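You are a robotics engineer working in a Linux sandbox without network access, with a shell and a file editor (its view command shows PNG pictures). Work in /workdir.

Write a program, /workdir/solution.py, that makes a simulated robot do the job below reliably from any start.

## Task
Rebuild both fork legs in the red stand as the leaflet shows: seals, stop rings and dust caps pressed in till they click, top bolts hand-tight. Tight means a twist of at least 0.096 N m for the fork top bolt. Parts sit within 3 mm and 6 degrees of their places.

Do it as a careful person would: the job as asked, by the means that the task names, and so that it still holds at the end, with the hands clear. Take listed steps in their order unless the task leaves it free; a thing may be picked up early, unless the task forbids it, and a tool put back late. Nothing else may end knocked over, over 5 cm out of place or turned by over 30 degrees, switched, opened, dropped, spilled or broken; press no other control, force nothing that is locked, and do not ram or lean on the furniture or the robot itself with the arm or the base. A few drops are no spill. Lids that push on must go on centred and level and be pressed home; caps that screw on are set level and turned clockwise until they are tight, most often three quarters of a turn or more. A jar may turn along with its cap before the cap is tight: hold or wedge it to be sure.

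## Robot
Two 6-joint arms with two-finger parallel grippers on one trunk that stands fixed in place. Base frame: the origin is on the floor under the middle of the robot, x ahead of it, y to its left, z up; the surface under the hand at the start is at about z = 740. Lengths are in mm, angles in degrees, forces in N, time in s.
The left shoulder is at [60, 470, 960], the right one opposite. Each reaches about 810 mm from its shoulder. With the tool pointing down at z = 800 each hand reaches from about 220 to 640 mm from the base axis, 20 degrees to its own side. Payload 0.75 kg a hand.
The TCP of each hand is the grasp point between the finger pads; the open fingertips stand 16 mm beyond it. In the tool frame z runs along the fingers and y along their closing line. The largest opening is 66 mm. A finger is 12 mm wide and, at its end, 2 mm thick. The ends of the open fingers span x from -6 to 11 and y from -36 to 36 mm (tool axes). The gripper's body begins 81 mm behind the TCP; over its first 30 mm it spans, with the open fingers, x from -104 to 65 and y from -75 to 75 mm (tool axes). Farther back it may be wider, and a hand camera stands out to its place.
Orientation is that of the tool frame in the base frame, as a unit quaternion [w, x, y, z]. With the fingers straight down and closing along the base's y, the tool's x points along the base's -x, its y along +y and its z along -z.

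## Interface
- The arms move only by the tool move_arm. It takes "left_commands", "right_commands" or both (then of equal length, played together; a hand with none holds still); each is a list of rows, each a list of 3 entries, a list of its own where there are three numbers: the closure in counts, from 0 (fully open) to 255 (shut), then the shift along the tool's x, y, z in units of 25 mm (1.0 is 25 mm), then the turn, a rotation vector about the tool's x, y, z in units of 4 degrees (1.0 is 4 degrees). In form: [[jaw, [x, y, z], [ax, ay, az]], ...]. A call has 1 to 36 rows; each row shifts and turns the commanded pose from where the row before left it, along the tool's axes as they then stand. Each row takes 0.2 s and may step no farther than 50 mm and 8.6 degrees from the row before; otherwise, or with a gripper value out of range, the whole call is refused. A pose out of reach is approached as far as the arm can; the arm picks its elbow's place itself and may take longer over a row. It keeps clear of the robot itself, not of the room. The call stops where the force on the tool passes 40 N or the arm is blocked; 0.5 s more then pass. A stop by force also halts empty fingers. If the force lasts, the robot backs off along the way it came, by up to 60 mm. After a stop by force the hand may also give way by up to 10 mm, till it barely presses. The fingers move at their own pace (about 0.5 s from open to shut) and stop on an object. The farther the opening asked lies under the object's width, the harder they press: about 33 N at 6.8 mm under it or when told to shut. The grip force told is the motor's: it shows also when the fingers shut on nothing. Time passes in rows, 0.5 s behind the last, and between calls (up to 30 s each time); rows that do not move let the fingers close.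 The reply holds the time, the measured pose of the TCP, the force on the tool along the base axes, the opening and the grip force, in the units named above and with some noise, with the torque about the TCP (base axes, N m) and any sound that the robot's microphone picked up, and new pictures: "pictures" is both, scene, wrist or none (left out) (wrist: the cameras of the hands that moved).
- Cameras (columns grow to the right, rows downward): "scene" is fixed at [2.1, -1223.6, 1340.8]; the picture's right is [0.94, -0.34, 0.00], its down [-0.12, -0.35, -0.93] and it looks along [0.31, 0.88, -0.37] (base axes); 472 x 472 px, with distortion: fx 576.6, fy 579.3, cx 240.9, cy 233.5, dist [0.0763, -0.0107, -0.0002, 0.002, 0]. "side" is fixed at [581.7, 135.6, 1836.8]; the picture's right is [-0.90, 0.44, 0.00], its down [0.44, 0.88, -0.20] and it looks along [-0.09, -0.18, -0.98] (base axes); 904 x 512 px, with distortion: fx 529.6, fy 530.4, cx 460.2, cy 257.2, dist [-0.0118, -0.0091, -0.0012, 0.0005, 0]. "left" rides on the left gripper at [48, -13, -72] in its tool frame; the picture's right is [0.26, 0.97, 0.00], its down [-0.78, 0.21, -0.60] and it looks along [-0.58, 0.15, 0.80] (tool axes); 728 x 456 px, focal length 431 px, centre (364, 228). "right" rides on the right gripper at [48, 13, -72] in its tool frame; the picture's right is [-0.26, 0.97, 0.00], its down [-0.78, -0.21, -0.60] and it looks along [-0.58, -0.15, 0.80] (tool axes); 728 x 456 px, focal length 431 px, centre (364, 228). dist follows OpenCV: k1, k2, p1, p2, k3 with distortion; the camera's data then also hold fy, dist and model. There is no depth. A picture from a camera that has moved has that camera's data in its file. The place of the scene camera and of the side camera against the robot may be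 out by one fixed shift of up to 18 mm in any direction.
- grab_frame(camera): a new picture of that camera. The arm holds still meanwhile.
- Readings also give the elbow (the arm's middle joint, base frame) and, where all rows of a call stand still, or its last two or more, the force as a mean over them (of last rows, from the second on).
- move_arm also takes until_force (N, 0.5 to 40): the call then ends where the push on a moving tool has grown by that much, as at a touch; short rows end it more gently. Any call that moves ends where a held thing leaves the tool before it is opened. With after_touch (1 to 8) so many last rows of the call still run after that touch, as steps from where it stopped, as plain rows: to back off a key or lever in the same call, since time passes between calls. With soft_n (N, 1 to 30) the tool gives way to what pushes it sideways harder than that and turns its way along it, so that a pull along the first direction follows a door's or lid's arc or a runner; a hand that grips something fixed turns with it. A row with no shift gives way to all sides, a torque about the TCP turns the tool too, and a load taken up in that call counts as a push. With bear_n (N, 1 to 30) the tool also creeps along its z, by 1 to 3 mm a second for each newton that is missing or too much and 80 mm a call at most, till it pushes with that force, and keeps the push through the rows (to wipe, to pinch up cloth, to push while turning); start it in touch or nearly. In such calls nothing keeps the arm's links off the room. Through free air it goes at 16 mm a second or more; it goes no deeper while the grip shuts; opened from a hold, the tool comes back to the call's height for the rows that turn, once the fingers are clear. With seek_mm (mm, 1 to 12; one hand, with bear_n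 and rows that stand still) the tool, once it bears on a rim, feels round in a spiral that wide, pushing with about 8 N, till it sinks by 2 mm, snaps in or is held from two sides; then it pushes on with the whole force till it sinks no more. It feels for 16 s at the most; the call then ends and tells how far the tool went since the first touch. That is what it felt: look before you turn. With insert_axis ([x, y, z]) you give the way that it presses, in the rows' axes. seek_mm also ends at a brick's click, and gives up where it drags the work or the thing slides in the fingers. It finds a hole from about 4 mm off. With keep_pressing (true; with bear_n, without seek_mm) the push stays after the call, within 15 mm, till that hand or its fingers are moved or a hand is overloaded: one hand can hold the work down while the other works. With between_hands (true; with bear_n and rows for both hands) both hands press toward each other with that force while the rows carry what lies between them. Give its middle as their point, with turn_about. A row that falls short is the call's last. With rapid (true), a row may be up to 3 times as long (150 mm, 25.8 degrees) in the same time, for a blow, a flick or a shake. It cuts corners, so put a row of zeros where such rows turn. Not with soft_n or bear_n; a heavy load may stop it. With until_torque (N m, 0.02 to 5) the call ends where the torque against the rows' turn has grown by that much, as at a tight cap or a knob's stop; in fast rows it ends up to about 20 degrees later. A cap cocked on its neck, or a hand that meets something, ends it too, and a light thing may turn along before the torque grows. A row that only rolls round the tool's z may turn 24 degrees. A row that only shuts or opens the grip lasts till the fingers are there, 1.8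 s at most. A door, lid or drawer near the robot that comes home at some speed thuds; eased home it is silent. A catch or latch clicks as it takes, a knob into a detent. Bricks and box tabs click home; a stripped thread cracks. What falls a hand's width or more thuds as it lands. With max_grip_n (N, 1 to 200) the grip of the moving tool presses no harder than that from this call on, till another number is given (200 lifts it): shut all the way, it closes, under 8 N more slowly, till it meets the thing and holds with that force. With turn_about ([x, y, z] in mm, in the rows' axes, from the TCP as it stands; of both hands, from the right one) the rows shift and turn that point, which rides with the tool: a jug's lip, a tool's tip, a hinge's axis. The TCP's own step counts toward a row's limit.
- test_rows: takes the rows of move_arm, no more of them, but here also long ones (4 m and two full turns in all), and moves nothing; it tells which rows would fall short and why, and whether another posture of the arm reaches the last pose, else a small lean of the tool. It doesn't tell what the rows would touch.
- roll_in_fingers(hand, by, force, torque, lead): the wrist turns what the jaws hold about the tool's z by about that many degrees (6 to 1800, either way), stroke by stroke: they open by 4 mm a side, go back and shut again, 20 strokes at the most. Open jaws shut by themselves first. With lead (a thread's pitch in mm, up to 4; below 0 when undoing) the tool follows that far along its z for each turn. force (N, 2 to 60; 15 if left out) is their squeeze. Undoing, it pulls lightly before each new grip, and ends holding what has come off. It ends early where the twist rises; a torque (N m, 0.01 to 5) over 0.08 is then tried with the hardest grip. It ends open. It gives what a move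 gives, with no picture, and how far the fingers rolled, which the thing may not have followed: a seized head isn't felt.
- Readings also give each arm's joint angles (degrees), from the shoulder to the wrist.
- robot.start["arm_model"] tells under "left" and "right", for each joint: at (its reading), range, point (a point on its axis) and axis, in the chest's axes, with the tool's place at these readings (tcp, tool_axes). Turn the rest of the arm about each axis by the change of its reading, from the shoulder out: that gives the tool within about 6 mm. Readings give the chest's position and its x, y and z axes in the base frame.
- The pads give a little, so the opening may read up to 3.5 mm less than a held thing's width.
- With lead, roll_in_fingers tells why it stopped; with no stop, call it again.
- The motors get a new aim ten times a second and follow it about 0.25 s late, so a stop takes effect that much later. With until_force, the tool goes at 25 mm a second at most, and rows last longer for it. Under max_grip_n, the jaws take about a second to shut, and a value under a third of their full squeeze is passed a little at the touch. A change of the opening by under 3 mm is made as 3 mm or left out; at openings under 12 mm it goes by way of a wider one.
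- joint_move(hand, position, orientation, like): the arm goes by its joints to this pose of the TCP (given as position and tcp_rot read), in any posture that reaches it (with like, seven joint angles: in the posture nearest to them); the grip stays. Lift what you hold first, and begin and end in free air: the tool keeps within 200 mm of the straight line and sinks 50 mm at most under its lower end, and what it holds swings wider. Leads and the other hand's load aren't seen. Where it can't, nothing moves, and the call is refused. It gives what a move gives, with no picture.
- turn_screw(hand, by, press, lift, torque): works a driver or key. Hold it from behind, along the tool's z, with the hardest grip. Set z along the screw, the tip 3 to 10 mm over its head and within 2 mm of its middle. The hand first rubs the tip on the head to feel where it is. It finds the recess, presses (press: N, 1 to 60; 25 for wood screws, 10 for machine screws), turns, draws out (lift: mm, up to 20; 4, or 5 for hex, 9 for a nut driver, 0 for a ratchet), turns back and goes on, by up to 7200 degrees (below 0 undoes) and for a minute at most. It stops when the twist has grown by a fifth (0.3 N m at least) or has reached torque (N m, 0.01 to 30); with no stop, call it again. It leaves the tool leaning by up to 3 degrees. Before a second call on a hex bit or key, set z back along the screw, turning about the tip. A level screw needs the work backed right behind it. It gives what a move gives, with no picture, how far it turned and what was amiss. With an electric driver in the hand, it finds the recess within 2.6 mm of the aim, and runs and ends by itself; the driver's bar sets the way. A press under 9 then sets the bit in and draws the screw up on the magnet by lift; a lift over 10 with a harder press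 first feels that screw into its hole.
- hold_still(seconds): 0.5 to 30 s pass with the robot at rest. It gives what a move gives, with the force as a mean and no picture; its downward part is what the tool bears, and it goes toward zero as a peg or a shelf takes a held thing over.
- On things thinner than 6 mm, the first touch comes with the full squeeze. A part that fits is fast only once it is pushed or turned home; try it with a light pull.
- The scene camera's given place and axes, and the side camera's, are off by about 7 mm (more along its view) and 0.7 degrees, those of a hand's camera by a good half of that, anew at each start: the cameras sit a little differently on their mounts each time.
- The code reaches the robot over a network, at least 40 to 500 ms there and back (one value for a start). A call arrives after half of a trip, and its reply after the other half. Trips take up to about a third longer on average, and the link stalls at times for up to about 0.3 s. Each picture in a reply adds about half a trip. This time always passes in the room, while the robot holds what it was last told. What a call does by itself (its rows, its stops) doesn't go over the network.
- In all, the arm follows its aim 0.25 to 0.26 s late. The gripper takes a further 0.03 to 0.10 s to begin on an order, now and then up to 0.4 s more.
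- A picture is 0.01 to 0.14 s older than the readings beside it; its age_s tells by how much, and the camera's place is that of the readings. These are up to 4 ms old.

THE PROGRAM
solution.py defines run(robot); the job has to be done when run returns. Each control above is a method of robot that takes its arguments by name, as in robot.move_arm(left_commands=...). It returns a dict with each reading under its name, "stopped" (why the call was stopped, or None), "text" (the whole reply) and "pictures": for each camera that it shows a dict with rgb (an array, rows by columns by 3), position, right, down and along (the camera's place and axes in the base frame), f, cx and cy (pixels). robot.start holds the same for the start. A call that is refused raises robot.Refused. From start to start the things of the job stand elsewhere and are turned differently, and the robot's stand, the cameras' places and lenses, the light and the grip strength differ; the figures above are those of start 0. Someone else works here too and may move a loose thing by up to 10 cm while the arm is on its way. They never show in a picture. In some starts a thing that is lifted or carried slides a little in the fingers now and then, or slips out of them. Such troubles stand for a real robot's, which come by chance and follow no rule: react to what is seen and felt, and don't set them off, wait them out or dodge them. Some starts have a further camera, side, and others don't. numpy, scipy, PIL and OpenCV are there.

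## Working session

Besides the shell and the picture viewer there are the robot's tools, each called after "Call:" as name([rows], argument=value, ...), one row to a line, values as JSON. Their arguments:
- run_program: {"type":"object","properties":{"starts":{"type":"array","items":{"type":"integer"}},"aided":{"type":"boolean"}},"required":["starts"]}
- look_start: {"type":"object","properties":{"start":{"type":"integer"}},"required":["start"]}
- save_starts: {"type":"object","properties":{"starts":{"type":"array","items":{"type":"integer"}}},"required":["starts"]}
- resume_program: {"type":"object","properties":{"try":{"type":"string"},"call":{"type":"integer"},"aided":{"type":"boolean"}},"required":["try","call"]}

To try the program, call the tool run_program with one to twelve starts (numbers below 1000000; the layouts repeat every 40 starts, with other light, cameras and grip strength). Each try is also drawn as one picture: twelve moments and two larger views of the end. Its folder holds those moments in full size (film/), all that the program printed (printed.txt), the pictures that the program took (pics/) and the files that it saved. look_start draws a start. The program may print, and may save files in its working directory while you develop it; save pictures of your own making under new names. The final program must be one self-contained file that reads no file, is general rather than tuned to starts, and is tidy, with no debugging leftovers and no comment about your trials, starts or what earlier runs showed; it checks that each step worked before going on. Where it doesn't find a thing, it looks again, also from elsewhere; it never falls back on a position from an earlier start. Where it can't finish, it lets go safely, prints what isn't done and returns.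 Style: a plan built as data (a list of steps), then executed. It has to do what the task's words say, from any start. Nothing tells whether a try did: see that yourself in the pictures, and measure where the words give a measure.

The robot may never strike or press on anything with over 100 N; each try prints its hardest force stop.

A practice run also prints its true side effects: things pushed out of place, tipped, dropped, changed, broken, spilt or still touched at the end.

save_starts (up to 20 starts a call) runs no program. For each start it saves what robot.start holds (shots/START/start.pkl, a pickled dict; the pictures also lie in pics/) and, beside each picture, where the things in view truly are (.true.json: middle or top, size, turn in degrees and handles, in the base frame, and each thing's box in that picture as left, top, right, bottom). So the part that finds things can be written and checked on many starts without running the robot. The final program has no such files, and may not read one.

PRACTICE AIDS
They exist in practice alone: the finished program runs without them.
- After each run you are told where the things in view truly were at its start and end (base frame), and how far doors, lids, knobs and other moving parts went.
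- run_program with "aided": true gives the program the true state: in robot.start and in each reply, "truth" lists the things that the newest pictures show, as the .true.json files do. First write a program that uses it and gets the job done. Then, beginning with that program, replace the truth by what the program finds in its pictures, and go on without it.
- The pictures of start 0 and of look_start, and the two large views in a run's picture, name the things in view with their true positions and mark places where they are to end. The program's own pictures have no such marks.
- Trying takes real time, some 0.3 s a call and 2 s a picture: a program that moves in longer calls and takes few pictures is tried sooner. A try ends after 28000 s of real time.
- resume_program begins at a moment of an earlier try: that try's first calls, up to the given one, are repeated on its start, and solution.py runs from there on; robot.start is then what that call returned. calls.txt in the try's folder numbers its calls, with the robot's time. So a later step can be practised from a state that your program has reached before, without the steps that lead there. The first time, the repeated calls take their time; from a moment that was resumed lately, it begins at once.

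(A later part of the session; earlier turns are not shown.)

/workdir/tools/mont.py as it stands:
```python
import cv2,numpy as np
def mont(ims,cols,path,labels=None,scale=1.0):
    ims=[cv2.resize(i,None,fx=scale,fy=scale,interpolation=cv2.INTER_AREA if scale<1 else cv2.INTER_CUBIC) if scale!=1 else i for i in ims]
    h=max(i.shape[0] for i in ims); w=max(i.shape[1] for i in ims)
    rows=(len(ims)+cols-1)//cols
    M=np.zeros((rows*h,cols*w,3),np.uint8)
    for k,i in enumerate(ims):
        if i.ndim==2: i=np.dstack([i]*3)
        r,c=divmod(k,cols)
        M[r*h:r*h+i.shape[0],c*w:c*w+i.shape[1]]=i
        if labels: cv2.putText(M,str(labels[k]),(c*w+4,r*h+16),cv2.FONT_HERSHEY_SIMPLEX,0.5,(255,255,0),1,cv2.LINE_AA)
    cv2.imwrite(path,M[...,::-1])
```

```bash
cd /workdir && cat src/10_geometry.py src/15_shapes.py src/20_world.py
```

```text
"""Rebuilds two fork legs with two soft arms and their hand cameras.

Lengths are in mm and angles in degrees. All places are given in the frame of the kit (tray and stand), which is
found anew at each start, together with the errors of each arm's joint readings and of its camera mount.
"""
import itertools
from dataclasses import dataclass, field

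import cv2
import numpy as np
from scipy.spatial import ConvexHull
from scipy.spatial.transform import Rotation

# ---------------------------------------------------------------------------------------------------- geometry

X, Y, Z = np.eye(3)


def unit(v):
    v = np.asarray(v, float)
    return v / (np.linalg.norm(v, axis=-1, keepdims=True) + 1e-12)


def norm(v):
    return np.linalg.norm(v, axis=-1)


def angle_between(a, b):
    return np.degrees(np.arccos(np.clip(np.sum(unit(a) * unit(b), -1), -1, 1)))


def about(axis, degrees):
    """Rotation matrices about the coordinate axis 0, 1 or 2, for one angle or an array of them."""
    a = np.radians(degrees)
    i, j = (axis + 1) % 3, (axis + 2) % 3
    m = np.zeros(np.shape(a) + (3, 3))
    m[..., axis, axis] = 1
    m[..., i, i] = m[..., j, j] = np.cos(a)
    m[..., j, i] = np.sin(a)
    m[..., i, j] = -np.sin(a)
    return m


def turn(vector):
    return cv2.Rodrigues(np.radians(np.asarray(vector, float)))[0]


def turn_vector(matrix):
    return Rotation.from_matrix(matrix).as_rotvec(degrees=True)


def turn_onto(a, b):
    """The shortest rotation that takes direction a to direction b."""
    return turn(unit(np.cross(a, b)) * angle_between(a, b))


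def frame(position=(0, 0, 0), axes=np.eye(3)):
    position, axes = np.asarray(position, float), np.asarray(axes, float)
    m = np.zeros(np.broadcast_shapes(position.shape[:-1], axes.shape[:-2]) + (4, 4))
    m[..., :3, :3], m[..., :3, 3], m[..., 3, 3] = axes, position, 1
    return m


def frame_along(position, axis):
    """A frame whose z is the given axis."""
    z = unit(axis)
    x = unit(np.cross(Y if abs(z[1]) < 0.8 else X, z))
    return frame(position, np.c_[x, np.cross(z, x), z])


def inverse(pose):
    axes = np.swapaxes(pose[..., :3, :3], -1, -2)
    return frame(-(axes @ pose[..., :3, 3:])[..., 0], axes)


def carry(pose, points):
    return np.asarray(points, float) @ np.swapaxes(pose[..., :3, :3], -1, -2) + (
        pose[:3, 3] if pose.ndim == 2 else pose[:, None, :3, 3])


def shifted(pose, by):
    return frame(pose[..., :3, 3] + by, pose[..., :3, :3])


def blend(a, b, share):
    return frame(a[:3, 3] + share * (b[:3, 3] - a[:3, 3]),
                 a[:3, :3] @ turn(share * turn_vector(a[:3, :3].T @ b[:3, :3])))


def leaning(heading, tilt, roll):
    """Tool axes: the fingers lean from straight down toward a heading; at roll 180 the camera is on top."""
    return about(2, heading) @ about(1, 180 - np.asarray(tilt, float)) @ about(2, roll)


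def circle(radius, height=0.0, count=24):
    a = np.arange(count) * 2 * np.pi / count
    return np.c_[radius * np.cos(a), radius * np.sin(a), np.full(count, float(height))]


# ---------------------------------------------------------------------------------------------------- the robot's build

HANDS = ("left", "right")
SIDE = {"left": 1, "right": -1}
SHOULDER = {hand: np.array([60.0, 470 * SIDE[hand], 960]) for hand in HANDS}
UPPER_ARM, FOREARM, WRIST_TO_TCP = np.array([60.0, 0, 300]), 300.0, 199.7
READING_SIGN = {"left": np.array([-1.0, 1, 1, -1, 1, -1]), "right": np.ones(6)}
JOINT_LOW = np.array([-120.0, -95, 16, -165, 14, -168])
JOINT_HIGH = np.array([120.0, 66, 165, 165, 118, 168])
FULL_GAP = 66.0


def forward(q):
    """Tool pose, elbow and wrist for joint angles, from the shoulder."""
    q = np.asarray(q, float)
    upper = about(2, q[..., 0]) @ about(1, q[..., 1])
    fore = upper @ about(1, q[..., 2])
    elbow = upper @ UPPER_ARM
    wrist = elbow + FOREARM * fore[..., 2]
    axes = fore @ about(2, q[..., 3]) @ about(1, q[..., 4]) @ about(2, q[..., 5])
    return frame(wrist + WRIST_TO_TCP * axes[..., 2], axes), elbow, wrist


def backward(pose):
    """Joint angles (elbow up, wrist bent forward) for tool poses given from the shoulder."""
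    axes = pose[..., :3, :3]
    w = pose[..., :3, 3] - WRIST_TO_TCP * axes[..., 2]
    upper, d = norm(UPPER_ARM), norm(w)
    waist = np.degrees(np.arctan2(w[..., 1], w[..., 0]))
    slope = np.degrees(np.arctan2(norm(w[..., :2]), w[..., 2]))
    at_shoulder = np.degrees(np.arccos(np.clip((upper ** 2 + d * d - FOREARM ** 2) / (2 * upper * d), -1, 1)))
    at_wrist = np.degrees(np.arccos(np.clip((FOREARM ** 2 + d * d - upper ** 2) / (2 * FOREARM * d), -1, 1)))
    shoulder = slope - at_shoulder - np.degrees(np.arctan2(UPPER_ARM[0], UPPER_ARM[2]))
    m = np.swapaxes(about(2, waist) @ about(1, slope + at_wrist), -1, -2) @ axes
    return np.stack([waist, shoulder, slope + at_wrist - shoulder,
                     np.degrees(np.arctan2(m[..., 1, 2], m[..., 0, 2])),
                     np.degrees(np.arccos(np.clip(m[..., 2, 2], -1, 1))),
                     np.degrees(np.arctan2(m[..., 2, 1], -m[..., 2, 0]))], -1)


def joint_room(q):
    """How many degrees the tightest joint has left; below 0 the pose is out of reach."""
    return np.minimum(q - JOINT_LOW, JOINT_HIGH - q).min(-1)


def jacobian(q):
    """Shift (mm) and turn (degrees) of the tool for a degree of each joint."""
    poses = forward(np.vstack([q, q + 1e-3 * np.eye(6)]))[0]
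    return 1e3 * np.c_[poses[1:, :3, 3] - poses[0, :3, 3], turn_vector(poses[1:, :3, :3] @ poses[0, :3, :3].T)].T


def finger_balls(gap):
    """Balls (x, y, z, radius) on the faces of both fingers, in the tool frame."""
    tip = np.array([[-1.3, 0, 15.8], [8.5, 0, 15.8], [8.5, 2.2, 15.8], [-1.3, 2.2, 15.8]])
    root = np.array([[-24.0, 6, -47], [24, 6, -47], [21, 27, -47], [-21, 27, -47]])
    rings = [tip + (root - tip) * share for share in (0, 0.08, 0.17, 0.3, 0.45, 0.62, 0.8, 1)]
    one = np.vstack(rings + [(ring + np.roll(ring, 1, 0)) / 2 for ring in rings[3:]])
    one = np.vstack([np.c_[one, np.zeros(len(one))], [[x, 16, -56, 12] for x in (-16, 0, 17)]]) + [0, gap / 2, 0, 0]
    return np.vstack([one, one * [1, -1, 1, 1]])


BODY_BALLS = np.array(
    [[x, y, -87, 14] for x in (-9, 9) for y in range(-63, 64, 21)]
    + [[x, y, z, 13] for x, z in ((-32, -91), (-52, -98), (-72, -102), (-93, -106), (-102, -112)) for y in (-12, 12)]
    + [[x, y, z, 13] for x, z in ((30, -90), (48, -83), (52, -100), (32, -112)) for y in (-18, 0, 18)]
    + [[0, 0, z, 34] for z in (-125, -155, -185, -205)], float)
# ---------------------------------------------------------------------------------------------------- turned shapes

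def line_points(a, b, spacing):
    a, b = np.asarray(a, float), np.asarray(b, float)
    count = max(2, int(norm(b - a) / spacing))
    return a + (b - a) * ((np.arange(count) + 0.5) / count)[:, None], np.tile(unit(b - a), (count, 1))


def joined(pieces):
    return np.vstack([p for p, _ in pieces]), np.vstack([t for _, t in pieces])


class Shape:
    """A body of revolution about z. Its profile lists (radius, height, whether that circle shows as an edge)."""
    CELL = 0.2

    def __init__(self, *profile):
        self.profile = np.array(profile, float)
        self.radius, self.bottom, self.top = self.profile[:, 0].max(), self.profile[:, 1].min(), self.profile[:, 1].max()
        self.length = self.top - self.bottom
        self.spacing = max(1.2, self.length / 60)
        corners = np.rint((self.profile[:, :2] - [0, self.bottom]) / self.CELL).astype(np.int32) + [0, 4]
        solid = np.zeros((corners[:, 1].max() + 5, corners[:, 0].max() + 5), np.uint8)
        self.solid = cv2.erode(cv2.fillPoly(solid, [corners], 1), np.ones((5, 5), np.uint8)) > 0

    def hides(self, eye, points):
        """Whether the body lies between the eye and each point, all in the body's frame."""
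        way = eye - points
        square, mixed = (way[:, :2] ** 2).sum(1) + 1e-9, (way[:, :2] * points[:, :2]).sum(1)
        root = np.sqrt(np.maximum(mixed ** 2 - square * ((points[:, :2] ** 2).sum(1) - self.radius ** 2), 0))
        ends = np.sort((np.array([self.bottom, self.top]) - points[:, 2:]) / (way[:, 2:] + 1e-9), 1)
        enter = np.maximum(np.maximum((-mixed - root) / square, ends[:, 0]), 0)
        leave = np.minimum(np.minimum((root - mixed) / square, ends[:, 1]), 1)
        hidden = leave > enter
        t = enter[hidden, None] + (leave - enter)[hidden, None] * np.linspace(0.01, 1, 28) ** 1.5
        p = points[hidden, None] + t[..., None] * way[hidden, None]
        rows = np.clip(np.rint((p[..., 2] - self.bottom) / self.CELL).astype(int) + 4, 0, len(self.solid) - 1)
        columns = np.minimum(np.rint(norm(p[..., :2]) / self.CELL).astype(int), self.solid.shape[1] - 1)
        hidden[hidden] = self.solid[rows, columns].any(1)
        return hidden

    def edges(self, eye):
        """Points and tangents of the circles and outlines that the body itself does not hide from the eye."""
        pieces = []
        for (r, z, shown), (next_r, next_z, _) in zip(self.profile, np.roll(self.profile, -1, 0)):
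            if shown:
                points = circle(r, z, 64)
                pieces.append((points, np.cross(Z, points) / r))
            if next_z - z > 1.6 and r > 0:
                cosine = (r + (next_r - r) / (next_z - z) * (eye[2] - z)) / (norm(eye[:2]) + 1e-9)
                for side in (-1, 1) if abs(cosine) < 0.97 else ():
                    out = about(2, side * np.degrees(np.arccos(cosine))) @ unit(eye * [1, 1, 0])
                    pieces.append(line_points(r * out + Z * z, next_r * out + Z * next_z, self.spacing))
        points, tangents = joined(pieces)
        clear = ~self.hides(eye, points)
        return points[clear], tangents[clear]


SHAPES = {
    "leg": Shape((13.1, 900, 0), (19, 900, 0), (19, 915, 0), (24, 930, 1), (24, 958.5, 1), (23, 959.5, 0),
                 (20.3, 959.5, 1), (19, 958, 0), (19, 939, 0), (13.1, 939, 0)),
    "driver": Shape((0, -30, 0), (17.7, -30, 1), (17.7, 18, 0), (21, 18, 1), (21, 28.5, 1), (19.5, 30, 1), (0, 30, 0)),
    "washer": Shape((13.8, -0.8, 0), (18.1, -0.8, 0), (18.1, 0.8, 1), (13.8, 0.8, 1)),
    "seal": Shape((13.2, -5, 1), (18.5, -5, 1), (18.5, 5, 1), (13.2, 5, 1)),
    "ring": Shape((16.6, -0.7, 0), (18.4, -0.7, 0), (18.4, 0.3, 1), (16.6, 0.3, 1)),
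    "tube": Shape((11, -130, 0), (12, -130, 1), (12.8, -127, 1), (12.8, -112, 1), (12.5, -112, 0), (12.5, 130, 1),
                  (11, 130, 1)),
    "cap": Shape((13.2, -8.5, 1), (18.5, -8.5, 1), (18.5, -3.5, 0), (22.5, -3.5, 1), (22.5, 1, 1), (16.5, 8.5, 1),
                 (13.2, 8.5, 1)),
    "damper": Shape((0, -50, 0), (6.5, -50, 1), (6.5, 38, 0), (10.5, 38, 1), (10.5, 41.5, 1), (10.5, 46.5, 1),
                    (10.5, 50, 1), (0, 50, 0)),
    "spring": Shape((7, -60, 0), (9.5, -60, 1), (9.5, 60, 1), (7, 60, 1)),
    "spacer": Shape((7.3, -13, 1), (10, -13, 1), (10, 13, 1), (7.3, 13, 1)),
    "bolt": Shape((0, -12.5, 0), (10.5, -12.5, 1), (10.5, -1, 0), (13, -1, 1), (13, 2, 1), (9.5, 2, 0), (9.5, 12.5, 0),
                  (0, 12.5, 0)),
}
# ---------------------------------------------------------------------------------------------------- the kit

TABLE, TRAY, RIM = 740.0, 749.0, 959.5
TRAY_LOW, TRAY_HIGH = np.array([290.0, -380]), np.array([600.0, 380])
LEG = {hand: np.array([465.0, 60 * SIDE[hand], 0]) for hand in HANDS}
FIXED_BOXES = {
    "table": ((150, -1000, 600), (1300, 1000, TABLE)),
    "tray": ((290, -380, 700), (600, 380, TRAY)),
    "left rim": ((290, 372, 700), (600, 381, 768)),
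    "right rim": ((290, -381, 700), (600, -372, 768)),
    "plate": ((400, -100, 700), (530, 100, 761)),
    "clamp": ((440, -98, 700), (490, 98, 800)),
    "lugs": ((420, -78, 700), (510, 78, 915)),
    "leaflet": ((655, -170, 700), (850, 170, 930)),
}


def floor_at(xy):
    return TRAY if np.all(xy[:2] > TRAY_LOW) and np.all(xy[:2] < TRAY_HIGH) else TABLE


class Room:
    """What the arms have to keep clear of: named boxes, cylinders and sets of balls."""

    def __init__(self):
        self.boxes = {name: np.array(box, float) for name, box in FIXED_BOXES.items()}
        self.cylinders = {}
        for hand in HANDS:
            self.put(hand + " leg", LEG[hand] + Z * (RIM - 100), Z, 24, 200)
        self.put_robot(np.zeros(3))

    def put_robot(self, origin):
        self.boxes["platform"] = origin + np.array([[-300.0, -640, 0], [180, 640, 828]])
        for hand in HANDS:
            self.put(hand + " foot", origin + SHOULDER[hand] - Z * 100, Z, 100, 80)

    def put(self, name, centre, axis, radius, length):
        self.cylinders[name] = np.r_[centre, unit(axis), radius, length / 2]

    def distance(self, points, skip=()):
        """Distance of each point from the nearest thing."""
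        flat = points.reshape(-1, 3).astype(np.float32)
        nearest = np.full(len(flat), 1e3, np.float32)
        for name, box in self.boxes.items():
            if name not in skip:
                d = np.maximum(box[0] - flat, flat - box[1]).astype(np.float32)
                nearest = np.minimum(nearest, norm(np.maximum(d, 0)) + np.minimum(d.max(1), 0))
        table = np.array([c for name, c in self.cylinders.items() if name not in skip], np.float32)
        near = flat[:, 2] < (table[:, 2] + np.abs(table[:, 5]) * table[:, 7] + table[:, 6]).max() + 90
        p, centre, axis = flat[near] - np.float32(Z * 800), table[:, :3] - np.float32(Z * 800), table[:, 3:6]
        along = p @ axis.T - (centre * axis).sum(1)
        square = (p * p).sum(1)[:, None] - 2 * p @ centre.T + (centre * centre).sum(1)
        out = np.sqrt(np.maximum(square - along * along, 0)) - table[:, 6]
        over = np.abs(along) - table[:, 7]
        d = np.hypot(np.maximum(out, 0), np.maximum(over, 0)) + np.minimum(np.maximum(out, over), 0)
        nearest[near] = np.minimum(nearest[near], d.min(1))
        nearest[~near] = np.minimum(nearest[~near], 90)
        return nearest.reshape(points.shape[:-1])
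```

```bash
cd /workdir && cat src/30_arm.py src/40_vision.py
```

```text
# ---------------------------------------------------------------------------------------------------- moving an arm

SLIDING_LAG = np.array([0.25, 0.85, 0.45, 0.1, 0.2, 0.3])
SHAKE = np.array([0.3, 1.05, -0.55, 0.45, 0.35, -0.45])
STIFFNESS = np.array([0.75, 4.6, 4.0, 0.55, 0.9, 0.2])
TRAVEL_ROOM = 16.0


class Trouble(Exception):
    """A step went wrong; it is tried again from a fresh look."""


def read_pose(reply, hand):
    w, x, y, z = reply[hand + "_tcp_rot"]
    return frame(np.array(reply[hand + "_position"]) - SHOULDER[hand], Rotation.from_quat([x, y, z, w]).as_matrix())


class Arm:
    """One arm. Joint angles q are as read; the true pose in the kit's frame follows from offsets and base."""

    def __init__(self, robot, hand, room):
        self.robot, self.hand, self.room = robot, hand, room
        self.other = None
        self.base = SHOULDER[hand].copy()
        self.offsets = np.zeros(6)
        self.sag = np.zeros(6)
        self.jaw = 0
        self.load = np.zeros((0, 4))
        self.random = np.random.default_rng(1)
        self.take_in(robot.start)
        self.command = read_pose(robot.start, hand)

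    def take_in(self, reply):
        """Joins the coarse joint readings with the finer reading of the tool's place."""
        self.reply = reply
        self.gap = reply[self.hand + "_finger_gap"]
        q = np.array(reply[self.hand + "_joint angles"])[[0, 1, 3, 4, 5, 6]] * READING_SIGN[self.hand]
        told, model = read_pose(reply, self.hand), forward(q)[0]
        weight = np.array([0.6, 0.6, 0.6, 1, 1, 1])
        miss = np.r_[told[:3, 3] - model[:3, 3], turn_vector(told[:3, :3] @ model[:3, :3].T)]
        self.q = q + np.linalg.lstsq(np.vstack([jacobian(q) * weight[:, None], np.eye(6)]),
                                     np.r_[miss * weight, np.zeros(6)], rcond=None)[0]

    def pose_at(self, q):
        return shifted(forward(q + self.offsets)[0], self.base)

    @property
    def pose(self):
        return self.pose_at(self.q)

    def joints_for(self, pose):
        return backward(shifted(pose, -self.base)) - self.offsets

    # -- keeping clear

    def balls(self, q, gap=None, load=None):
        """Centres and radii of balls that cover fingers, hand, load and arm, for rows of joint angles."""
        pose, elbow, wrist = forward(np.atleast_2d(q) + self.offsets)
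        hand = np.vstack([finger_balls(self.gap if gap is None else gap), self.load if load is None else load,
                          BODY_BALLS])
        share = np.linspace(0, 1, 7)[None, :, None]
        links = np.concatenate([elbow[:, None] + share * (wrist - elbow)[:, None], share[:, 2:] * elbow[:, None]], 1)
        return (np.concatenate([carry(pose, hand[:, :3]), links], 1) + self.base,
                np.r_[hand[:, 3], np.full(7, 38.0), np.full(5, 50.0)])

    def clearance(self, q, skip=(), gap=None, load=None):
        """The room that each ball has."""
        centres, radii = self.balls(q, gap, load)
        room = self.room.distance(centres, skip) - radii
        theirs, their_radii = self.other.balls(self.other.q)
        big, their_big = radii > 5, their_radii > 5
        apart = norm(centres[:, big, None] - theirs[0, their_big]) - radii[big, None] - their_radii[their_big]
        room[:, big] = np.minimum(room[:, big], apart.min(2) - 25)
        return room

    def free_between(self, a, b, need):
        steps = int(np.ceil((np.abs(b - a) * [1, 1, 0.8, 0.4, 0.5, 0.3]).sum() / 1.6)) + 2
        path = np.linspace(a, b, steps)
        return all(self.clearance(part).min() >= need for part in (path[::5], path) if len(part))

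    def route(self, goal):
        """Joint waypoints to the goal: straight, by way of a lift, or by two growing random trees."""
        start = self.q
        need = min(TRAVEL_ROOM, self.clearance(np.array([start, goal])).min() - 1.5)
        if self.free_between(start, goal, need):
            return [goal]
        trees = [[(end, None)] for end in (start, goal)]
        for tree in trees:
            for up, back in ((40, 0), (100, 20), (180, 50), (260, 90), (330, 130)):
                pose = self.pose_at(tree[0][0])
                q = self.joints_for(shifted(pose, Z * up - back * unit((pose[:3, 3] - self.base) * [1, 1, 0])))
                if joint_room(q) < 0 or not self.free_between(tree[-1][0], q, need):
                    break
                tree.append((q, len(tree) - 1))
        pairs = sorted(itertools.product(range(len(trees[0])), range(len(trees[1]))), key=sum)[1:]
        for attempt in range(600):
            for i, j in pairs:
                if self.free_between(trees[0][i][0], trees[1][j][0], need):
                    return self.shortened(self.branch(trees[0], i)[::-1] + self.branch(trees[1], j), need)
            side = attempt % 2
            q = start + (goal - start) * self.random.uniform(0, 1, 6) + self.random.normal(0, 25, 6) - [0, 15, 0, 0, 0, 0]
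            q = np.clip(q, JOINT_LOW, JOINT_HIGH)
            nearest = [int(np.argmin([np.abs(node - q).sum() for node, _ in tree])) for tree in trees]
            origin, pairs = trees[side][nearest[side]][0], []
            q = origin + (q - origin) * self.random.choice([0.15, 0.4, 1])
            if self.free_between(origin, q, need):
                trees[side].append((q, nearest[side]))
                nearest[side] = len(trees[side]) - 1
                pairs = [tuple(nearest)]
        raise Trouble("no free way for the %s arm" % self.hand)

    @staticmethod
    def branch(tree, index):
        nodes = []
        while index is not None:
            node, index = tree[index]
            nodes.append(node)
        return nodes

    def shortened(self, nodes, need):
        path, i = [], 0
        while i < len(nodes) - 1:
            i = next(j for j in range(len(nodes) - 1, i, -1) if j == i + 1 or self.free_between(nodes[i], nodes[j], need))
            path.append(nodes[i])
        return path

    # -- commands

    def play(self, aims, jaws=None, **options):
        """Sends joint aims as rows and keeps track of the commanded pose. Gives the reason of a stop, if any."""
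        rows, poses, pose = [], [], self.command
        for k, goal in enumerate(forward(np.array(aims))[0]):
            spin = turn_vector(pose[:3, :3].T @ goal[:3, :3])
            count = int(max(norm(goal[:3, 3] - pose[:3, 3]) / 49, norm(spin) / 8.5)) + 1
            step = (goal[:3, 3] - pose[:3, 3]) / count
            self.jaw = self.jaw if jaws is None else jaws[k]
            for _ in range(count):
                rows.append([int(self.jaw), (step @ pose[:3, :3] / 25).tolist(), (spin / count / 4).tolist()])
                pose = frame(pose[:3, 3] + step, pose[:3, :3] @ turn(spin / count))
                poses.append(pose)
        for first in range(0, len(rows), 36):
            reply = self.robot.move_arm(**{self.hand + "_commands": rows[first:first + 36]}, **options)
            self.take_in(reply)
            self.other.take_in(reply)
            self.command = poses[first:first + 36][-1]
            if reply["stopped"] or "bear_n" in options:
                self.command = read_pose(reply, self.hand)
                return reply["stopped"]
        return None

    @property
    def aim(self):
        return backward(self.command)

    def travel(self, goal):
        """Goes to joint angles through free air."""
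        aims, last = [], self.aim
        for q in self.route(goal):
            q = q + self.sag
            poses = forward(np.linspace(last, q, 30))[0]
            pace = np.maximum(norm(np.diff(poses[:, :3, 3], axis=0)) / 42,
                              norm(turn_vector(np.swapaxes(poses[:-1, :3, :3], 1, 2) @ poses[1:, :3, :3])) / 8.2)
            aims += list(np.linspace(last, q, int(29 * pace.max()) + 2)[1:])
            last = q
        stopped = self.play(aims + [last])
        if stopped:
            raise Trouble("the %s arm was stopped: %s" % (self.hand, stopped))

    def glide(self, goal, pace=8.0, **options):
        """Goes straight to a pose, with each joint's aim ahead by the lag that its friction causes."""
        start = self.pose
        count = int(max(norm(goal[:3, 3] - start[:3, 3]) / pace,
                        norm(turn_vector(start[:3, :3].T @ goal[:3, :3])) / 5)) + 1
        path = self.joints_for(np.array([blend(start, goal, k / count) for k in range(count + 1)]))
        lead = SLIDING_LAG * np.tanh(np.diff(path, axis=0) * count / 0.15)
        aims = path[1:] + self.sag + lead
        return self.play(list(aims) + [aims[-1], path[-1] + self.sag + 0.5 * lead[-1]], **options)

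    def settle(self, goal, point=np.zeros(3), within=0.5, height=1.0, tries=8):
        """Shakes the joints out of their friction till a point of the tool is where the goal pose has it."""
        target = self.joints_for(goal)
        for attempt in range(tries):
            miss = carry(goal, point) - carry(self.pose, point)
            if attempt and norm(miss[:2]) < within and abs(miss[2]) < height:
                return True
            if attempt:
                self.sag = np.clip(self.sag + (0.8 if attempt < 3 else 0.5) * (target - self.q), -2.5, 2.5)
            centre = target + self.sag
            swings = np.linspace(1.7, 0.9, 8) * (-1) ** np.arange(8)
            self.play([centre] + [centre + swing * SHAKE for swing in swings] + [centre])
        return False

    def give(self, point, force):
        """How far the joints give way to a force that the tool exerts at a point."""
        lever = self.pose[:3, :3] @ point
        moves = jacobian(self.q + self.offsets)
        return (np.degrees(moves[:3].T @ force) + moves[3:].T @ np.cross(lever, force)) / 1000 / STIFFNESS

    def set_gap(self, gap, rows=1, **options):
        self.jaw = int(np.clip(round(255 * (1 - gap / FULL_GAP)), 0, 255))
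        self.play([self.aim] * rows, **options)
# ---------------------------------------------------------------------------------------------------- pictures

NOMINAL_MOUNT = {
    hand: frame([48.3, -12.7 * s, -72.6], Rotation.from_matrix(
        [[0.256 * s, -0.7757, -0.5768], [0.9667, 0.2054 * s, 0.1529 * s], [0, -0.5967, 0.8024]]).as_matrix())
    for hand, s in SIDE.items()}
FINGER_HULL = ConvexHull(
    [[-1.3, -0.1, 15.8], [8.5, -0.1, 15.8], [8.5, 2.2, 15.8], [-1.3, 2.2, 15.8], [-17.8, 4.5, -30], [15.7, 3.5, -20],
     [15.7, 17.7, -20], [-15, 21, -30]] + [[x, y, z] for x, z in ((-27, -52), (24, -42), (28, -52)) for y in (4, 27)]
).equations
HAND_HULL = ConvexHull([[x, y, z] for x, w, z in ((-30, 75, -60), (30, 75, -60), (-115, 22, -95), (65, 30, -72),
                                                 (-115, 22, -120), (65, 30, -120), (-35, 35, -230), (35, 35, -230))
                        for y in (-w, w)]).equations


def crosses(hull, eye, points, margin):
    """Whether the line from the eye to each point passes through a convex body, grown by a margin."""
    start = hull[:, :3] @ eye + hull[:, 3] - margin
    rate = (points - eye) @ hull[:, :3].T
    with np.errstate(divide="ignore", invalid="ignore"):
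        t = -start / rate
    return np.where(rate < 0, t, 0).max(1, initial=0) < np.where(rate >= 0, t, 1).min(1, initial=1)


def told_camera(picture):
    axes = np.c_[picture["right"], picture["down"], picture["along"]]
    return frame(picture["position"], Rotation.from_matrix(axes).as_matrix())


class View:
    """One picture of a hand camera, with the posture of both arms at that moment."""

    def __init__(self, arm, picture):
        self.arm, self.q, self.gap = arm, arm.q.copy(), arm.gap
        self.other_q, self.other_gap = arm.other.q.copy(), arm.other.gap
        self.rgb, self.focal = picture["rgb"], picture["f"]
        self.middle = np.array([picture["cx"], picture["cy"]], float) - 0.5
        self.image = cv2.GaussianBlur(np.sqrt(self.rgb.astype(np.float32)), (0, 0), 0.7)
        self.camera = arm.pose @ arm.mount

    @property
    def tool(self):
        return self.camera @ inverse(self.arm.mount)

    def pixels(self, seen):
        """Pixels of points that are given in the camera's frame."""
        return self.middle + self.focal * seen[..., :2] / np.maximum(seen[..., 2:], 1.0)

    def project(self, points):
        return self.pixels(carry(inverse(self.camera), points))

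    def rays(self, pixels):
        flat = (np.atleast_2d(pixels) - self.middle) / self.focal
        return unit(np.c_[flat, np.ones(len(flat))] @ self.camera[:3, :3].T)

    def in_frame(self, points, border=5):
        seen = carry(inverse(self.camera), points)
        uv = self.pixels(seen)
        return (seen[:, 2] > 12) & np.all(uv > border, 1) & np.all(uv < np.array(self.rgb.shape[1::-1]) - border, 1)

    def shows(self, points, bodies=(), margin=0.8):
        """Which points are in the picture and hidden neither by a hand nor by one of the bodies (shape, pose)."""
        clear, eye = self.in_frame(points), self.camera[:3, 3]
        for tool, gap, own in ((self.tool, self.gap, True), (self.arm.other.pose_at(self.other_q), self.other_gap, False)):
            local, origin = carry(inverse(tool), points[clear]), carry(inverse(tool), eye)
            hidden = np.zeros(len(local), bool) if own else crosses(HAND_HULL, origin, local, 3)
            for mirror in ([1, 1, 1], [1, -1, 1]):
                hidden |= crosses(FINGER_HULL, origin * mirror - Y * gap / 2, local * mirror - Y * gap / 2, margin)
            clear[clear] = ~hidden
        for shape, pose in bodies:
            clear[clear] = ~shape.hides(carry(inverse(pose), eye), carry(inverse(pose), points[clear]))
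        return clear


def sample(image, pixels):
    flat = np.asarray(pixels, np.float32).reshape(-1, 2)
    rows = max(1, -(-len(flat) // 4096))
    padded = np.resize(flat, (rows * 4096, 2)).reshape(rows, 4096, 2) if rows > 1 else flat[None]
    values = cv2.remap(image, padded, None, cv2.INTER_LINEAR, borderMode=cv2.BORDER_REPLICATE)
    return values.reshape((-1,) + image.shape[2:])[:len(flat)].reshape(np.shape(pixels)[:-1] + image.shape[2:])


# ---------------------------------------------------------------------------------------------------- fitting edges

EDGE_STEP = 0.5
FAINT_EDGE = 0.3


class Edges:
    """Edge points of a model in one view. place(x) gives the model's frame in the camera's for parameters x."""

    def __init__(self, view, points, tangents, place):
        self.view, self.points, self.tangents, self.place = view, points, tangents, place

    def measure(self, x, reach):
        """Normal shift of each point per parameter, and the edge strength along its normal."""
        view, pose = self.view, self.place(x)
        uv = view.pixels(carry(pose, self.points))
        along = unit(view.pixels(carry(pose, self.points + 0.01 * self.tangents)) - uv)
        normal = along[:, ::-1] * [1, -1]
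        nudged = np.array([self.place(x + 0.01 * e) for e in np.eye(len(x))])
        rates = 100 * ((view.pixels(carry(nudged, self.points)) - uv) * normal).sum(-1).T
        offsets = np.arange(-reach - 1, reach + 1.1, EDGE_STEP)
        line = uv[:, None] + offsets[:, None] * normal[:, None]
        colours = sum(sample(view.image, line + k * along[:, None]) for k in (-1.2, 0, 1.2)) / 3
        return rates, norm(colours[:, 4:] - colours[:, :-4])


def edge_peaks(strength):
    """Where along each normal the strength has a peak, in steps, and how trustworthy that peak is."""
    before, here, after = np.roll(strength, 1, 1), strength, np.roll(strength, -1, 1)
    peak = (here >= before) & (here > after) & (here > FAINT_EDGE)
    peak[:, [0, -1]] = False
    place = np.arange(strength.shape[1]) + 0.5 * (before - after) / np.minimum(before - 2 * here + after, -1e-6)
    return place, peak * here / (here + 1.0)


def search_edges(rates, trust, centre, spread, random):
    """The change of the parameters that lays most model points on edges, by a narrowing random search."""
    picked = np.linspace(0, len(rates) - 1, min(len(rates), 300)).astype(int)
    rates, trust, middle = rates[picked].astype(np.float32), trust[picked].astype(np.float32), trust.shape[1] // 2
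    rows = np.arange(len(rates)) * trust.shape[1]
    stiffness = (rates * spread).T @ (rates * spread) / len(rates)
    trials = np.vstack([np.zeros(len(spread)), centre + spread * random.normal(size=(3000, len(spread)))])
    width = np.sqrt(np.trace(stiffness))
    for keep in (60, 30, 12, 4, 1):
        width = max(width / 2.2, 0.8)
        steps = np.arange(-int(3 * width / EDGE_STEP), int(3 * width / EDGE_STEP) + 1)
        table = np.max([np.roll(trust, k, 1) * np.exp(-0.5 * (k * EDGE_STEP / width) ** 2) for k in steps], 0)
        table[:, [0, -1]] = 0
        index = np.clip(np.rint(trials.astype(np.float32) @ rates.T / EDGE_STEP).astype(int) + middle, 0, 2 * middle)
        score = table.ravel()[index + rows].mean(1) - 0.004 * (((trials - centre) / spread) ** 2).sum(1)
        best = trials[np.argsort(-score)[:keep]]
        scatter = np.linalg.cholesky(np.linalg.inv(stiffness * 4 / width ** 2 + 4 * np.eye(len(spread))))
        trials = np.vstack([best, np.repeat(best, 1200 // keep, 0)
                            + spread * (random.normal(size=(1200 // keep * keep, len(spread))) @ scatter.T)])
    return best[0]


def fit_edges(model, spread, reaches=(12, 4, 2), start=None):
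    """Fits parameters (0 give or take spread) so that the edges of model(x) meet those in the pictures.

    Gives the parameters, the share of model points that met an edge, and their number.
    """
    spread, random = np.asarray(spread, float), np.random.default_rng(0)
    x = np.zeros(len(spread)) if start is None else np.array(start, float)
    for reach in reaches:
        measured = [edges.measure(x, reach) for edges in model(x) if len(edges.points)]
        if sum(len(rates) for rates, _ in measured) < 12:
            return x, 0.0, 0
        rates = np.vstack([m[0] for m in measured])
        place, trust = edge_peaks(np.vstack([m[1] for m in measured]))
        place = (place - place.shape[1] // 2) * EDGE_STEP
        change = search_edges(rates, trust, -x, spread, random) if reach > 4 else np.zeros(len(x))
        for window in (min(reach / 2, 1.8), 1.0, 0.7, 0.7):
            apart = place - (rates @ change)[:, None]
            weight = trust / (1 + (apart / window) ** 2) ** 2
            pick = (np.arange(len(rates)), weight.argmax(1))
            w = weight[pick] * min(1.0, 300 / len(rates)) ** 0.5 / 0.5
            change = np.linalg.solve((rates.T * w) @ rates + np.diag(spread ** -2.0),
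                                     rates.T @ (w * place[pick]) - x / spread ** 2)
        x = x + change
    met = (trust[pick] > 0) & (np.abs(apart[pick]) < 1.0)
    return x, met.mean(), int(met.sum())


def nudge(x):
    return frame(x[:3], turn(x[3:6]))


def fit_body(views, shape, pose, spread, pivot=None, others=(), reaches=(12, 4, 2)):
    """Refines a body's pose. It may shift and turn by about spread along the axes of the pivot frame."""
    pivot = frame(pose[:3, 3]) if pivot is None else pivot
    local = inverse(pivot) @ pose

    def model(x):
        body = pivot @ nudge(x) @ local
        for view in views:
            points, tangents = shape.edges(carry(inverse(body), view.camera[:3, 3]))
            clear = view.shows(carry(body, points), others)
            ahead = inverse(view.camera) @ pivot
            yield Edges(view, points[clear], tangents[clear], lambda y, ahead=ahead: ahead @ nudge(y) @ local)

    x, share, count = fit_edges(model, spread, reaches)
    return pivot @ nudge(x) @ local, share, count
```

```bash
cd /workdir && cat exp/h.py tools/dev.py tools/show.py tools/build.py
```

```text
# ---- dev harness (known calibration of start 0)
import pickle,time,os
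np.set_printoptions(precision=2,suppress=True,linewidth=170)
CAL={'left':([0.69,0.56,0.31],[0.4,0.14,-0.17,-0.84,-0.68,-1.7,-3.6,0.05,-0.02,2.58,1.67,-2.23,0.52,0.34,0.4]),
     'right':([-0.15,-0.62,-0.25],[0.29,-0.18,0.44,-0.92,-2.21,1.6,-4.73,0.8,1.57,-3.31,-1.75,1.86,-0.16,-0.18,0.35])}
def M0(h):
    s=SIDE[h]; return frame([48.3,-12.7*s,-72.6],Rotation.from_matrix([[.256*s,-.7757,-.5768],[.9667,.2054*s,.1529*s],[0,-.5967,.8024]]).as_matrix())
class Spy:
    def __init__(s,robot): s.robot=robot; s.start=robot.start; s.n=0; s.log=open('log.txt','w'); s.Refused=robot.Refused
    def __getattr__(s,name):
        def call(**kw):
            r=getattr(s.robot,name)(**kw); s.n+=1
            extra=[l for l in r['text'].split('\n') if not l.startswith(('left_','right_','time_s','chest','left joints','right joints','truth'))]
            if name!='grab_frame':
                print(s.n,name,{k:(len(v) if 'commands' in k else v) for k,v in kw.items()},r.get('time_s'),[(r[h+'_position'],r[h+'_contact_force'],r[h+'_torque'],r[h+'_finger_gap'],r[h+'_grasp_force']) for h in HANDS if h+'_commands' in kw or kw.get('hand')==h],r['stopped'],extra,file=s.log,flush=True)
                if extra: print('   >',s.n,' | '.join(extra)[:260])
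            return r
        return call
class Lab:
    def __init__(s,robot,resume=None):
        s.robot=Spy(robot); s.room=Room(); s.A={h:Arm(s.robot,h,s.room) for h in HANDS}; s.shots=[]; s.mem={}
        for h,o in zip(HANDS,HANDS[::-1]):
            a=s.A[h]; a.other=s.A[o]; x=np.array(CAL[h][1]); a.offsets=x[:6]; a.base=SHOULDER[h]+x[6:9]
            a.mount=frame(M0(h)[:3,3]+x[9:12],M0(h)[:3,:3]@turn(x[12:15]))
        for h in HANDS:
            g=SIDE[h]
            for n,c,ax,r,l in (('washer',(327,135*g,757),Z,18,15),('ring',(327,270*g,757),Z,18.5,16),('damper',(394,180*g,761),Y,11,100),('spring',(504,200*g,764),Y,10,120),('tube',(564,225*g,768),Y,13,260)): s.room.put(h+' '+n,c,ax,r,l)
        s.room.put('driver',(335,0,779),Z,21,60)
        if resume:
            st=pickle.load(open(resume,'rb')); s.room.cylinders.update(st['cyl']); s.robot.n=st['n']; s.mem=st['mem']
            for h in HANDS: s.A[h].command,s.A[h].jaw,s.A[h].sag,s.A[h].load=st[h]
    def mark(s,name):
        a=s.A['left']; a.play([a.aim])
        pickle.dump(dict(cyl=s.room.cylinders,n=s.robot.n,mem=s.mem,**{h:(a.command,a.jaw,a.sag,a.load) for h,a in s.A.items()}),open(name+'.pkl','wb')); print('MARK',name,s.robot.n)
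    def pic(s,h,tag,show=None):
        g=s.robot.grab_frame(camera=h); p=g['pictures'][h]; d=dict(hand=h,tag=tag,rgb=p['rgb'],truth=g.get('truth'))
        if h in HANDS:
            a=s.A[h]; c=frame(p['position'],np.c_[p['right'],p['down'],p['along']]); c[:3,:3]=Rotation.from_matrix(c[:3,:3]).as_matrix()
            q=backward(shifted(c@inverse(M0(h)),-np.array(CAL[h][0])-SHOULDER[h]))
            d.update(q=q,tool=a.pose_at(q),cam=a.pose_at(q)@a.mount,gap=a.gap,mount=a.mount)
        s.shots.append(d); pickle.dump(s.shots,open('shots.pkl','wb'))
        if show and g.get('truth'):
            T=g['truth']['things'] if isinstance(g['truth'],dict) else g['truth']
            print(' ',len(s.shots)-1,tag,[(t['name'].split()[-1],t['centre'],t['tilt'],t['yaw']) for t in T if any(w in t['name'].split() for w in show.split()) and t['centre'][1]>0])
        return d
    def go(s,h,pose):
        a=s.A[h]; q=a.joints_for(pose)
        if joint_room(q)<0: print('REACH',q)
        a.travel(q)
    def best(s,h,poses,skip=(),gap=None,load=None,cost=0,verbose=False):
        a=s.A[h]; q=a.joints_for(poses); room=joint_room(q); ok=np.where(room>2)[0]
        cl=a.clearance(q[ok],skip,gap,load)[:,110:].min(1)
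        score=np.minimum(cl,15)+0.3*np.minimum(room[ok],25)-0.01*np.abs(q[ok]-a.q).sum(1)-(cost[ok] if np.ndim(cost) else 0)
        i=score.argmax()
        if verbose: print('  best',ok[i],q[ok[i]],'clear %.1f'%cl[i])
        return poses[ok[i]]
    def watch(s,h,target,dist=170,dip=25,pixel=(364,110)):
        a=s.A[h]; ray=a.mount[:3,:3]@unit([pixel[0]-364,pixel[1]-228,430.6]); P=[];C=[]
        for hd in range(-180,180,10):
            for t in range(0,100,8):
                for roll in (0,180):
                    R=leaning(hd,t,roll); d=R@ray; P.append(frame(target-dist*d-R@a.mount[:3,3],R)); C.append(abs(np.degrees(np.arcsin(-d[2]))-dip)*.3)
        s.go(h,s.best(h,np.array(P),cost=np.array(C)))
def corner_grasp(tilt,roll,height,back=0.0):
    """tool pose in the part's frame: lowest finger corner at this height on the axis (moved forward by back)"""
    R=leaning(0,tilt,roll); c=np.array([-1.27 if roll else 8.49,0,15.84])
    return frame(np.array([back,0,height])-R@c,R)
def around(part,grasp,step=5): return part@frame(np.zeros(3),about(2,np.arange(-180,180,step)))@grasp
def rod_balls(pose,r,length):
    n=max(2,int(length/8)); return np.c_[carry(pose,np.vstack([circle(r,z,8) for z in np.linspace(-length/2,length/2,n)])),np.zeros(8*n)]
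def pick(L,h,name,part,grasp,width,r,length,force=200,up=40,pose=None):
    a=L.A[h]; L.room.cylinders.pop(name,None)
    T=L.best(h,around(part,grasp),gap=min(66,width+16),verbose=True) if pose is None else pose
    L.room.put(name,part[:3,3],part[:3,2],r,length); a.jaw=int(255*(1-min(66,width+16)/66))
    L.go(h,shifted(T,Z*45)); pt=carry(inverse(grasp),np.zeros(3)); a.settle(shifted(T,Z*30),pt,1.5,2); L.pic(h,name+' hover')
    a.glide(shifted(T,Z*1)); m0=carry(a.pose,pt)-part[:3,3]; ok=a.settle(T,pt,.8,.7); print(name,'glide miss',m0,'settled',ok,carry(a.pose,pt)-part[:3,3])
    L.pic(h,name+' around'); L.room.cylinders.pop(name)
    a.set_gap(0,3,max_grip_n=force); print('  gap',a.gap,a.reply[h+'_grasp_force'])
    L.mem['held']=inverse(a.pose)@part; L.pic(h,name+' shut')
    a.load=rod_balls(L.mem['held'],r,length); a.glide(shifted(a.pose,Z*up),15); L.pic(h,name+' lifted')
def place_pose(L,h,z,grasp,skip=(),**k):
    pt=L.mem['held'][:3,3]; T=L.best(h,around(frame(LEG[h]+Z*z),grasp),skip=skip,verbose=True,**k); return shifted(T,LEG[h]+Z*z-carry(T,pt)),pt
def drop(L,h,name,part,grasp,width,r,length,z,show,force):
    a=L.A[h]; pick(L,h,name,part,grasp,width,r,length,force)
    T,pt=place_pose(L,h,z,grasp,load=np.zeros((0,4)))
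    L.go(h,shifted(T,Z*30)); a.settle(shifted(T,Z*12),pt,1,1.5); L.pic(h,name+' over',show)
    L.mark(name.split()[-1]+'_over')
    a.glide(T,4); ok=a.settle(T,pt,.5,.8); print('  miss',ok,carry(a.pose,pt)-carry(T,pt))
    L.pic(h,name+' at',show); L.pic('right',name+' at')
    a.set_gap(width+12,2); a.load=np.zeros((0,4)); L.pic(h,name+' free',show)
    a.glide(shifted(a.pose,Z*30),15)
def down(a): return (-Z@a.command[:3,:3]).tolist()
def mid_grasp(tilt,roll,height,pinch=(2,0,4)):
    R=leaning(0,tilt,roll); return frame(Z*height-R@pinch,R)
def push(L,h,tip,forces):
    a=L.A[h]; base=a.aim; q0=a.q.copy()
    for F in forces:
        st=a.play([base+a.give(tip,-Z*F)]*2); r=a.reply; print('  push',F,a.q-q0,r[h+'_contact_force'],carry(a.pose,tip))
        if st or 'heard' in r['text']: break
    if not st: a.play([base]*2)
import sys,pickle,time
sys.path.insert(0,'/workdir/tools')
import build
exec(build.source(),globals())
from mont import mont
from scipy.optimize import least_squares
np.set_printoptions(precision=2,suppress=True,linewidth=170)
class FakeArm:
    def __init__(s,mount): s.mount=mount; s.other=s
    def pose_at(s,q): return q
def fake(rgb,cam,mount,gap,other=None,ogap=66):
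    v=View.__new__(View); v.arm=FakeArm(mount); v.gap=gap; v.other_q=frame([0,0,3000]) if other is None else other; v.other_gap=ogap; v.rgb=rgb; v.focal=430.6
    v.middle=np.array([363.5,227.5]); v.image=cv2.GaussianBlur(np.sqrt(rgb.astype(np.float32)),(0,0),0.7); v.camera=cam; return v
def shots(run):
    S=pickle.load(open(f'/workdir/runs/{run}/shots.pkl','rb')); V=[]
    for s in S:
        v=fake(s['rgb'],s['cam'],s['mount'],s['gap'],s.get('tool2'),s.get('gap2',66)); v.s=s; V.append(v)
    return V
def draw(v,bodies,scale=3,pad=25,extra=None,gamma=.75,size=None,others=()):
    P=[]
    for shape,pose in bodies:
        p,t=shape.edges(carry(inverse(pose),v.camera[:3,3])); p=carry(pose,p); P.append(p[v.shows(p,others)])
    if extra is not None: P.append(extra)
    uv=v.project(np.vstack(P))
    if not len(uv): return np.zeros((10,10,3),np.uint8)
    lo=np.maximum(uv.min(0)-pad,0).astype(int); hi=np.minimum(uv.max(0)+pad,[728,456]).astype(int)
    if size: scale=size/max(hi-lo)
    im=cv2.resize((255*(v.rgb[lo[1]:hi[1],lo[0]:hi[0]]/255.)**gamma).astype(np.uint8),None,fx=scale,fy=scale,interpolation=cv2.INTER_CUBIC)
    for u in (uv-lo+.5)*scale-.5: cv2.circle(im,tuple(np.rint(u*8).astype(int).tolist()),8,(255,0,255),-1,cv2.LINE_AA,3)
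    return im
import sys,pickle,numpy as np
sys.path.insert(0,'/workdir/tools')
from mont import mont
# show.py run idx(list/range) cols scale [crop x0,y0,x1,y1]
S=pickle.load(open(f'/workdir/runs/{sys.argv[1]}/shots.pkl','rb'))
I=list(range(len(S))) if sys.argv[2]=='all' else [j for p in sys.argv[2].split(',') for j in (range(int(p.split('-')[0]),min(len(S),int(p.split('-')[1])+1)) if '-' in p else [int(p)])]
c=list(map(int,sys.argv[5].split(','))) if len(sys.argv)>5 else (0,0,10000,10000)
mont([np.ascontiguousarray(S[i]['rgb'][c[1]:c[3],c[0]:c[2]]) for i in I],int(sys.argv[3]),'/workdir/view/a.png',[f"{i} {S[i]['tag']}" for i in I],float(sys.argv[4]))
import glob,sys
def source(upto='99'): return '\n\n'.join(open(f).read() for f in sorted(glob.glob('/workdir/src/*.py')) if f.split('/')[-1][:2]<=upto)
if __name__=='__main__':
    if len(sys.argv)>1:   # experiment: library + given files
        open('/workdir/solution.py','w').write(source('79')+'\n\n'+'\n\n'.join(open(f).read() for f in sys.argv[1:]))
    else: open('/workdir/solution.py','w').write(source())
    open('/workdir/tools/lib.py','w').write(source())
```

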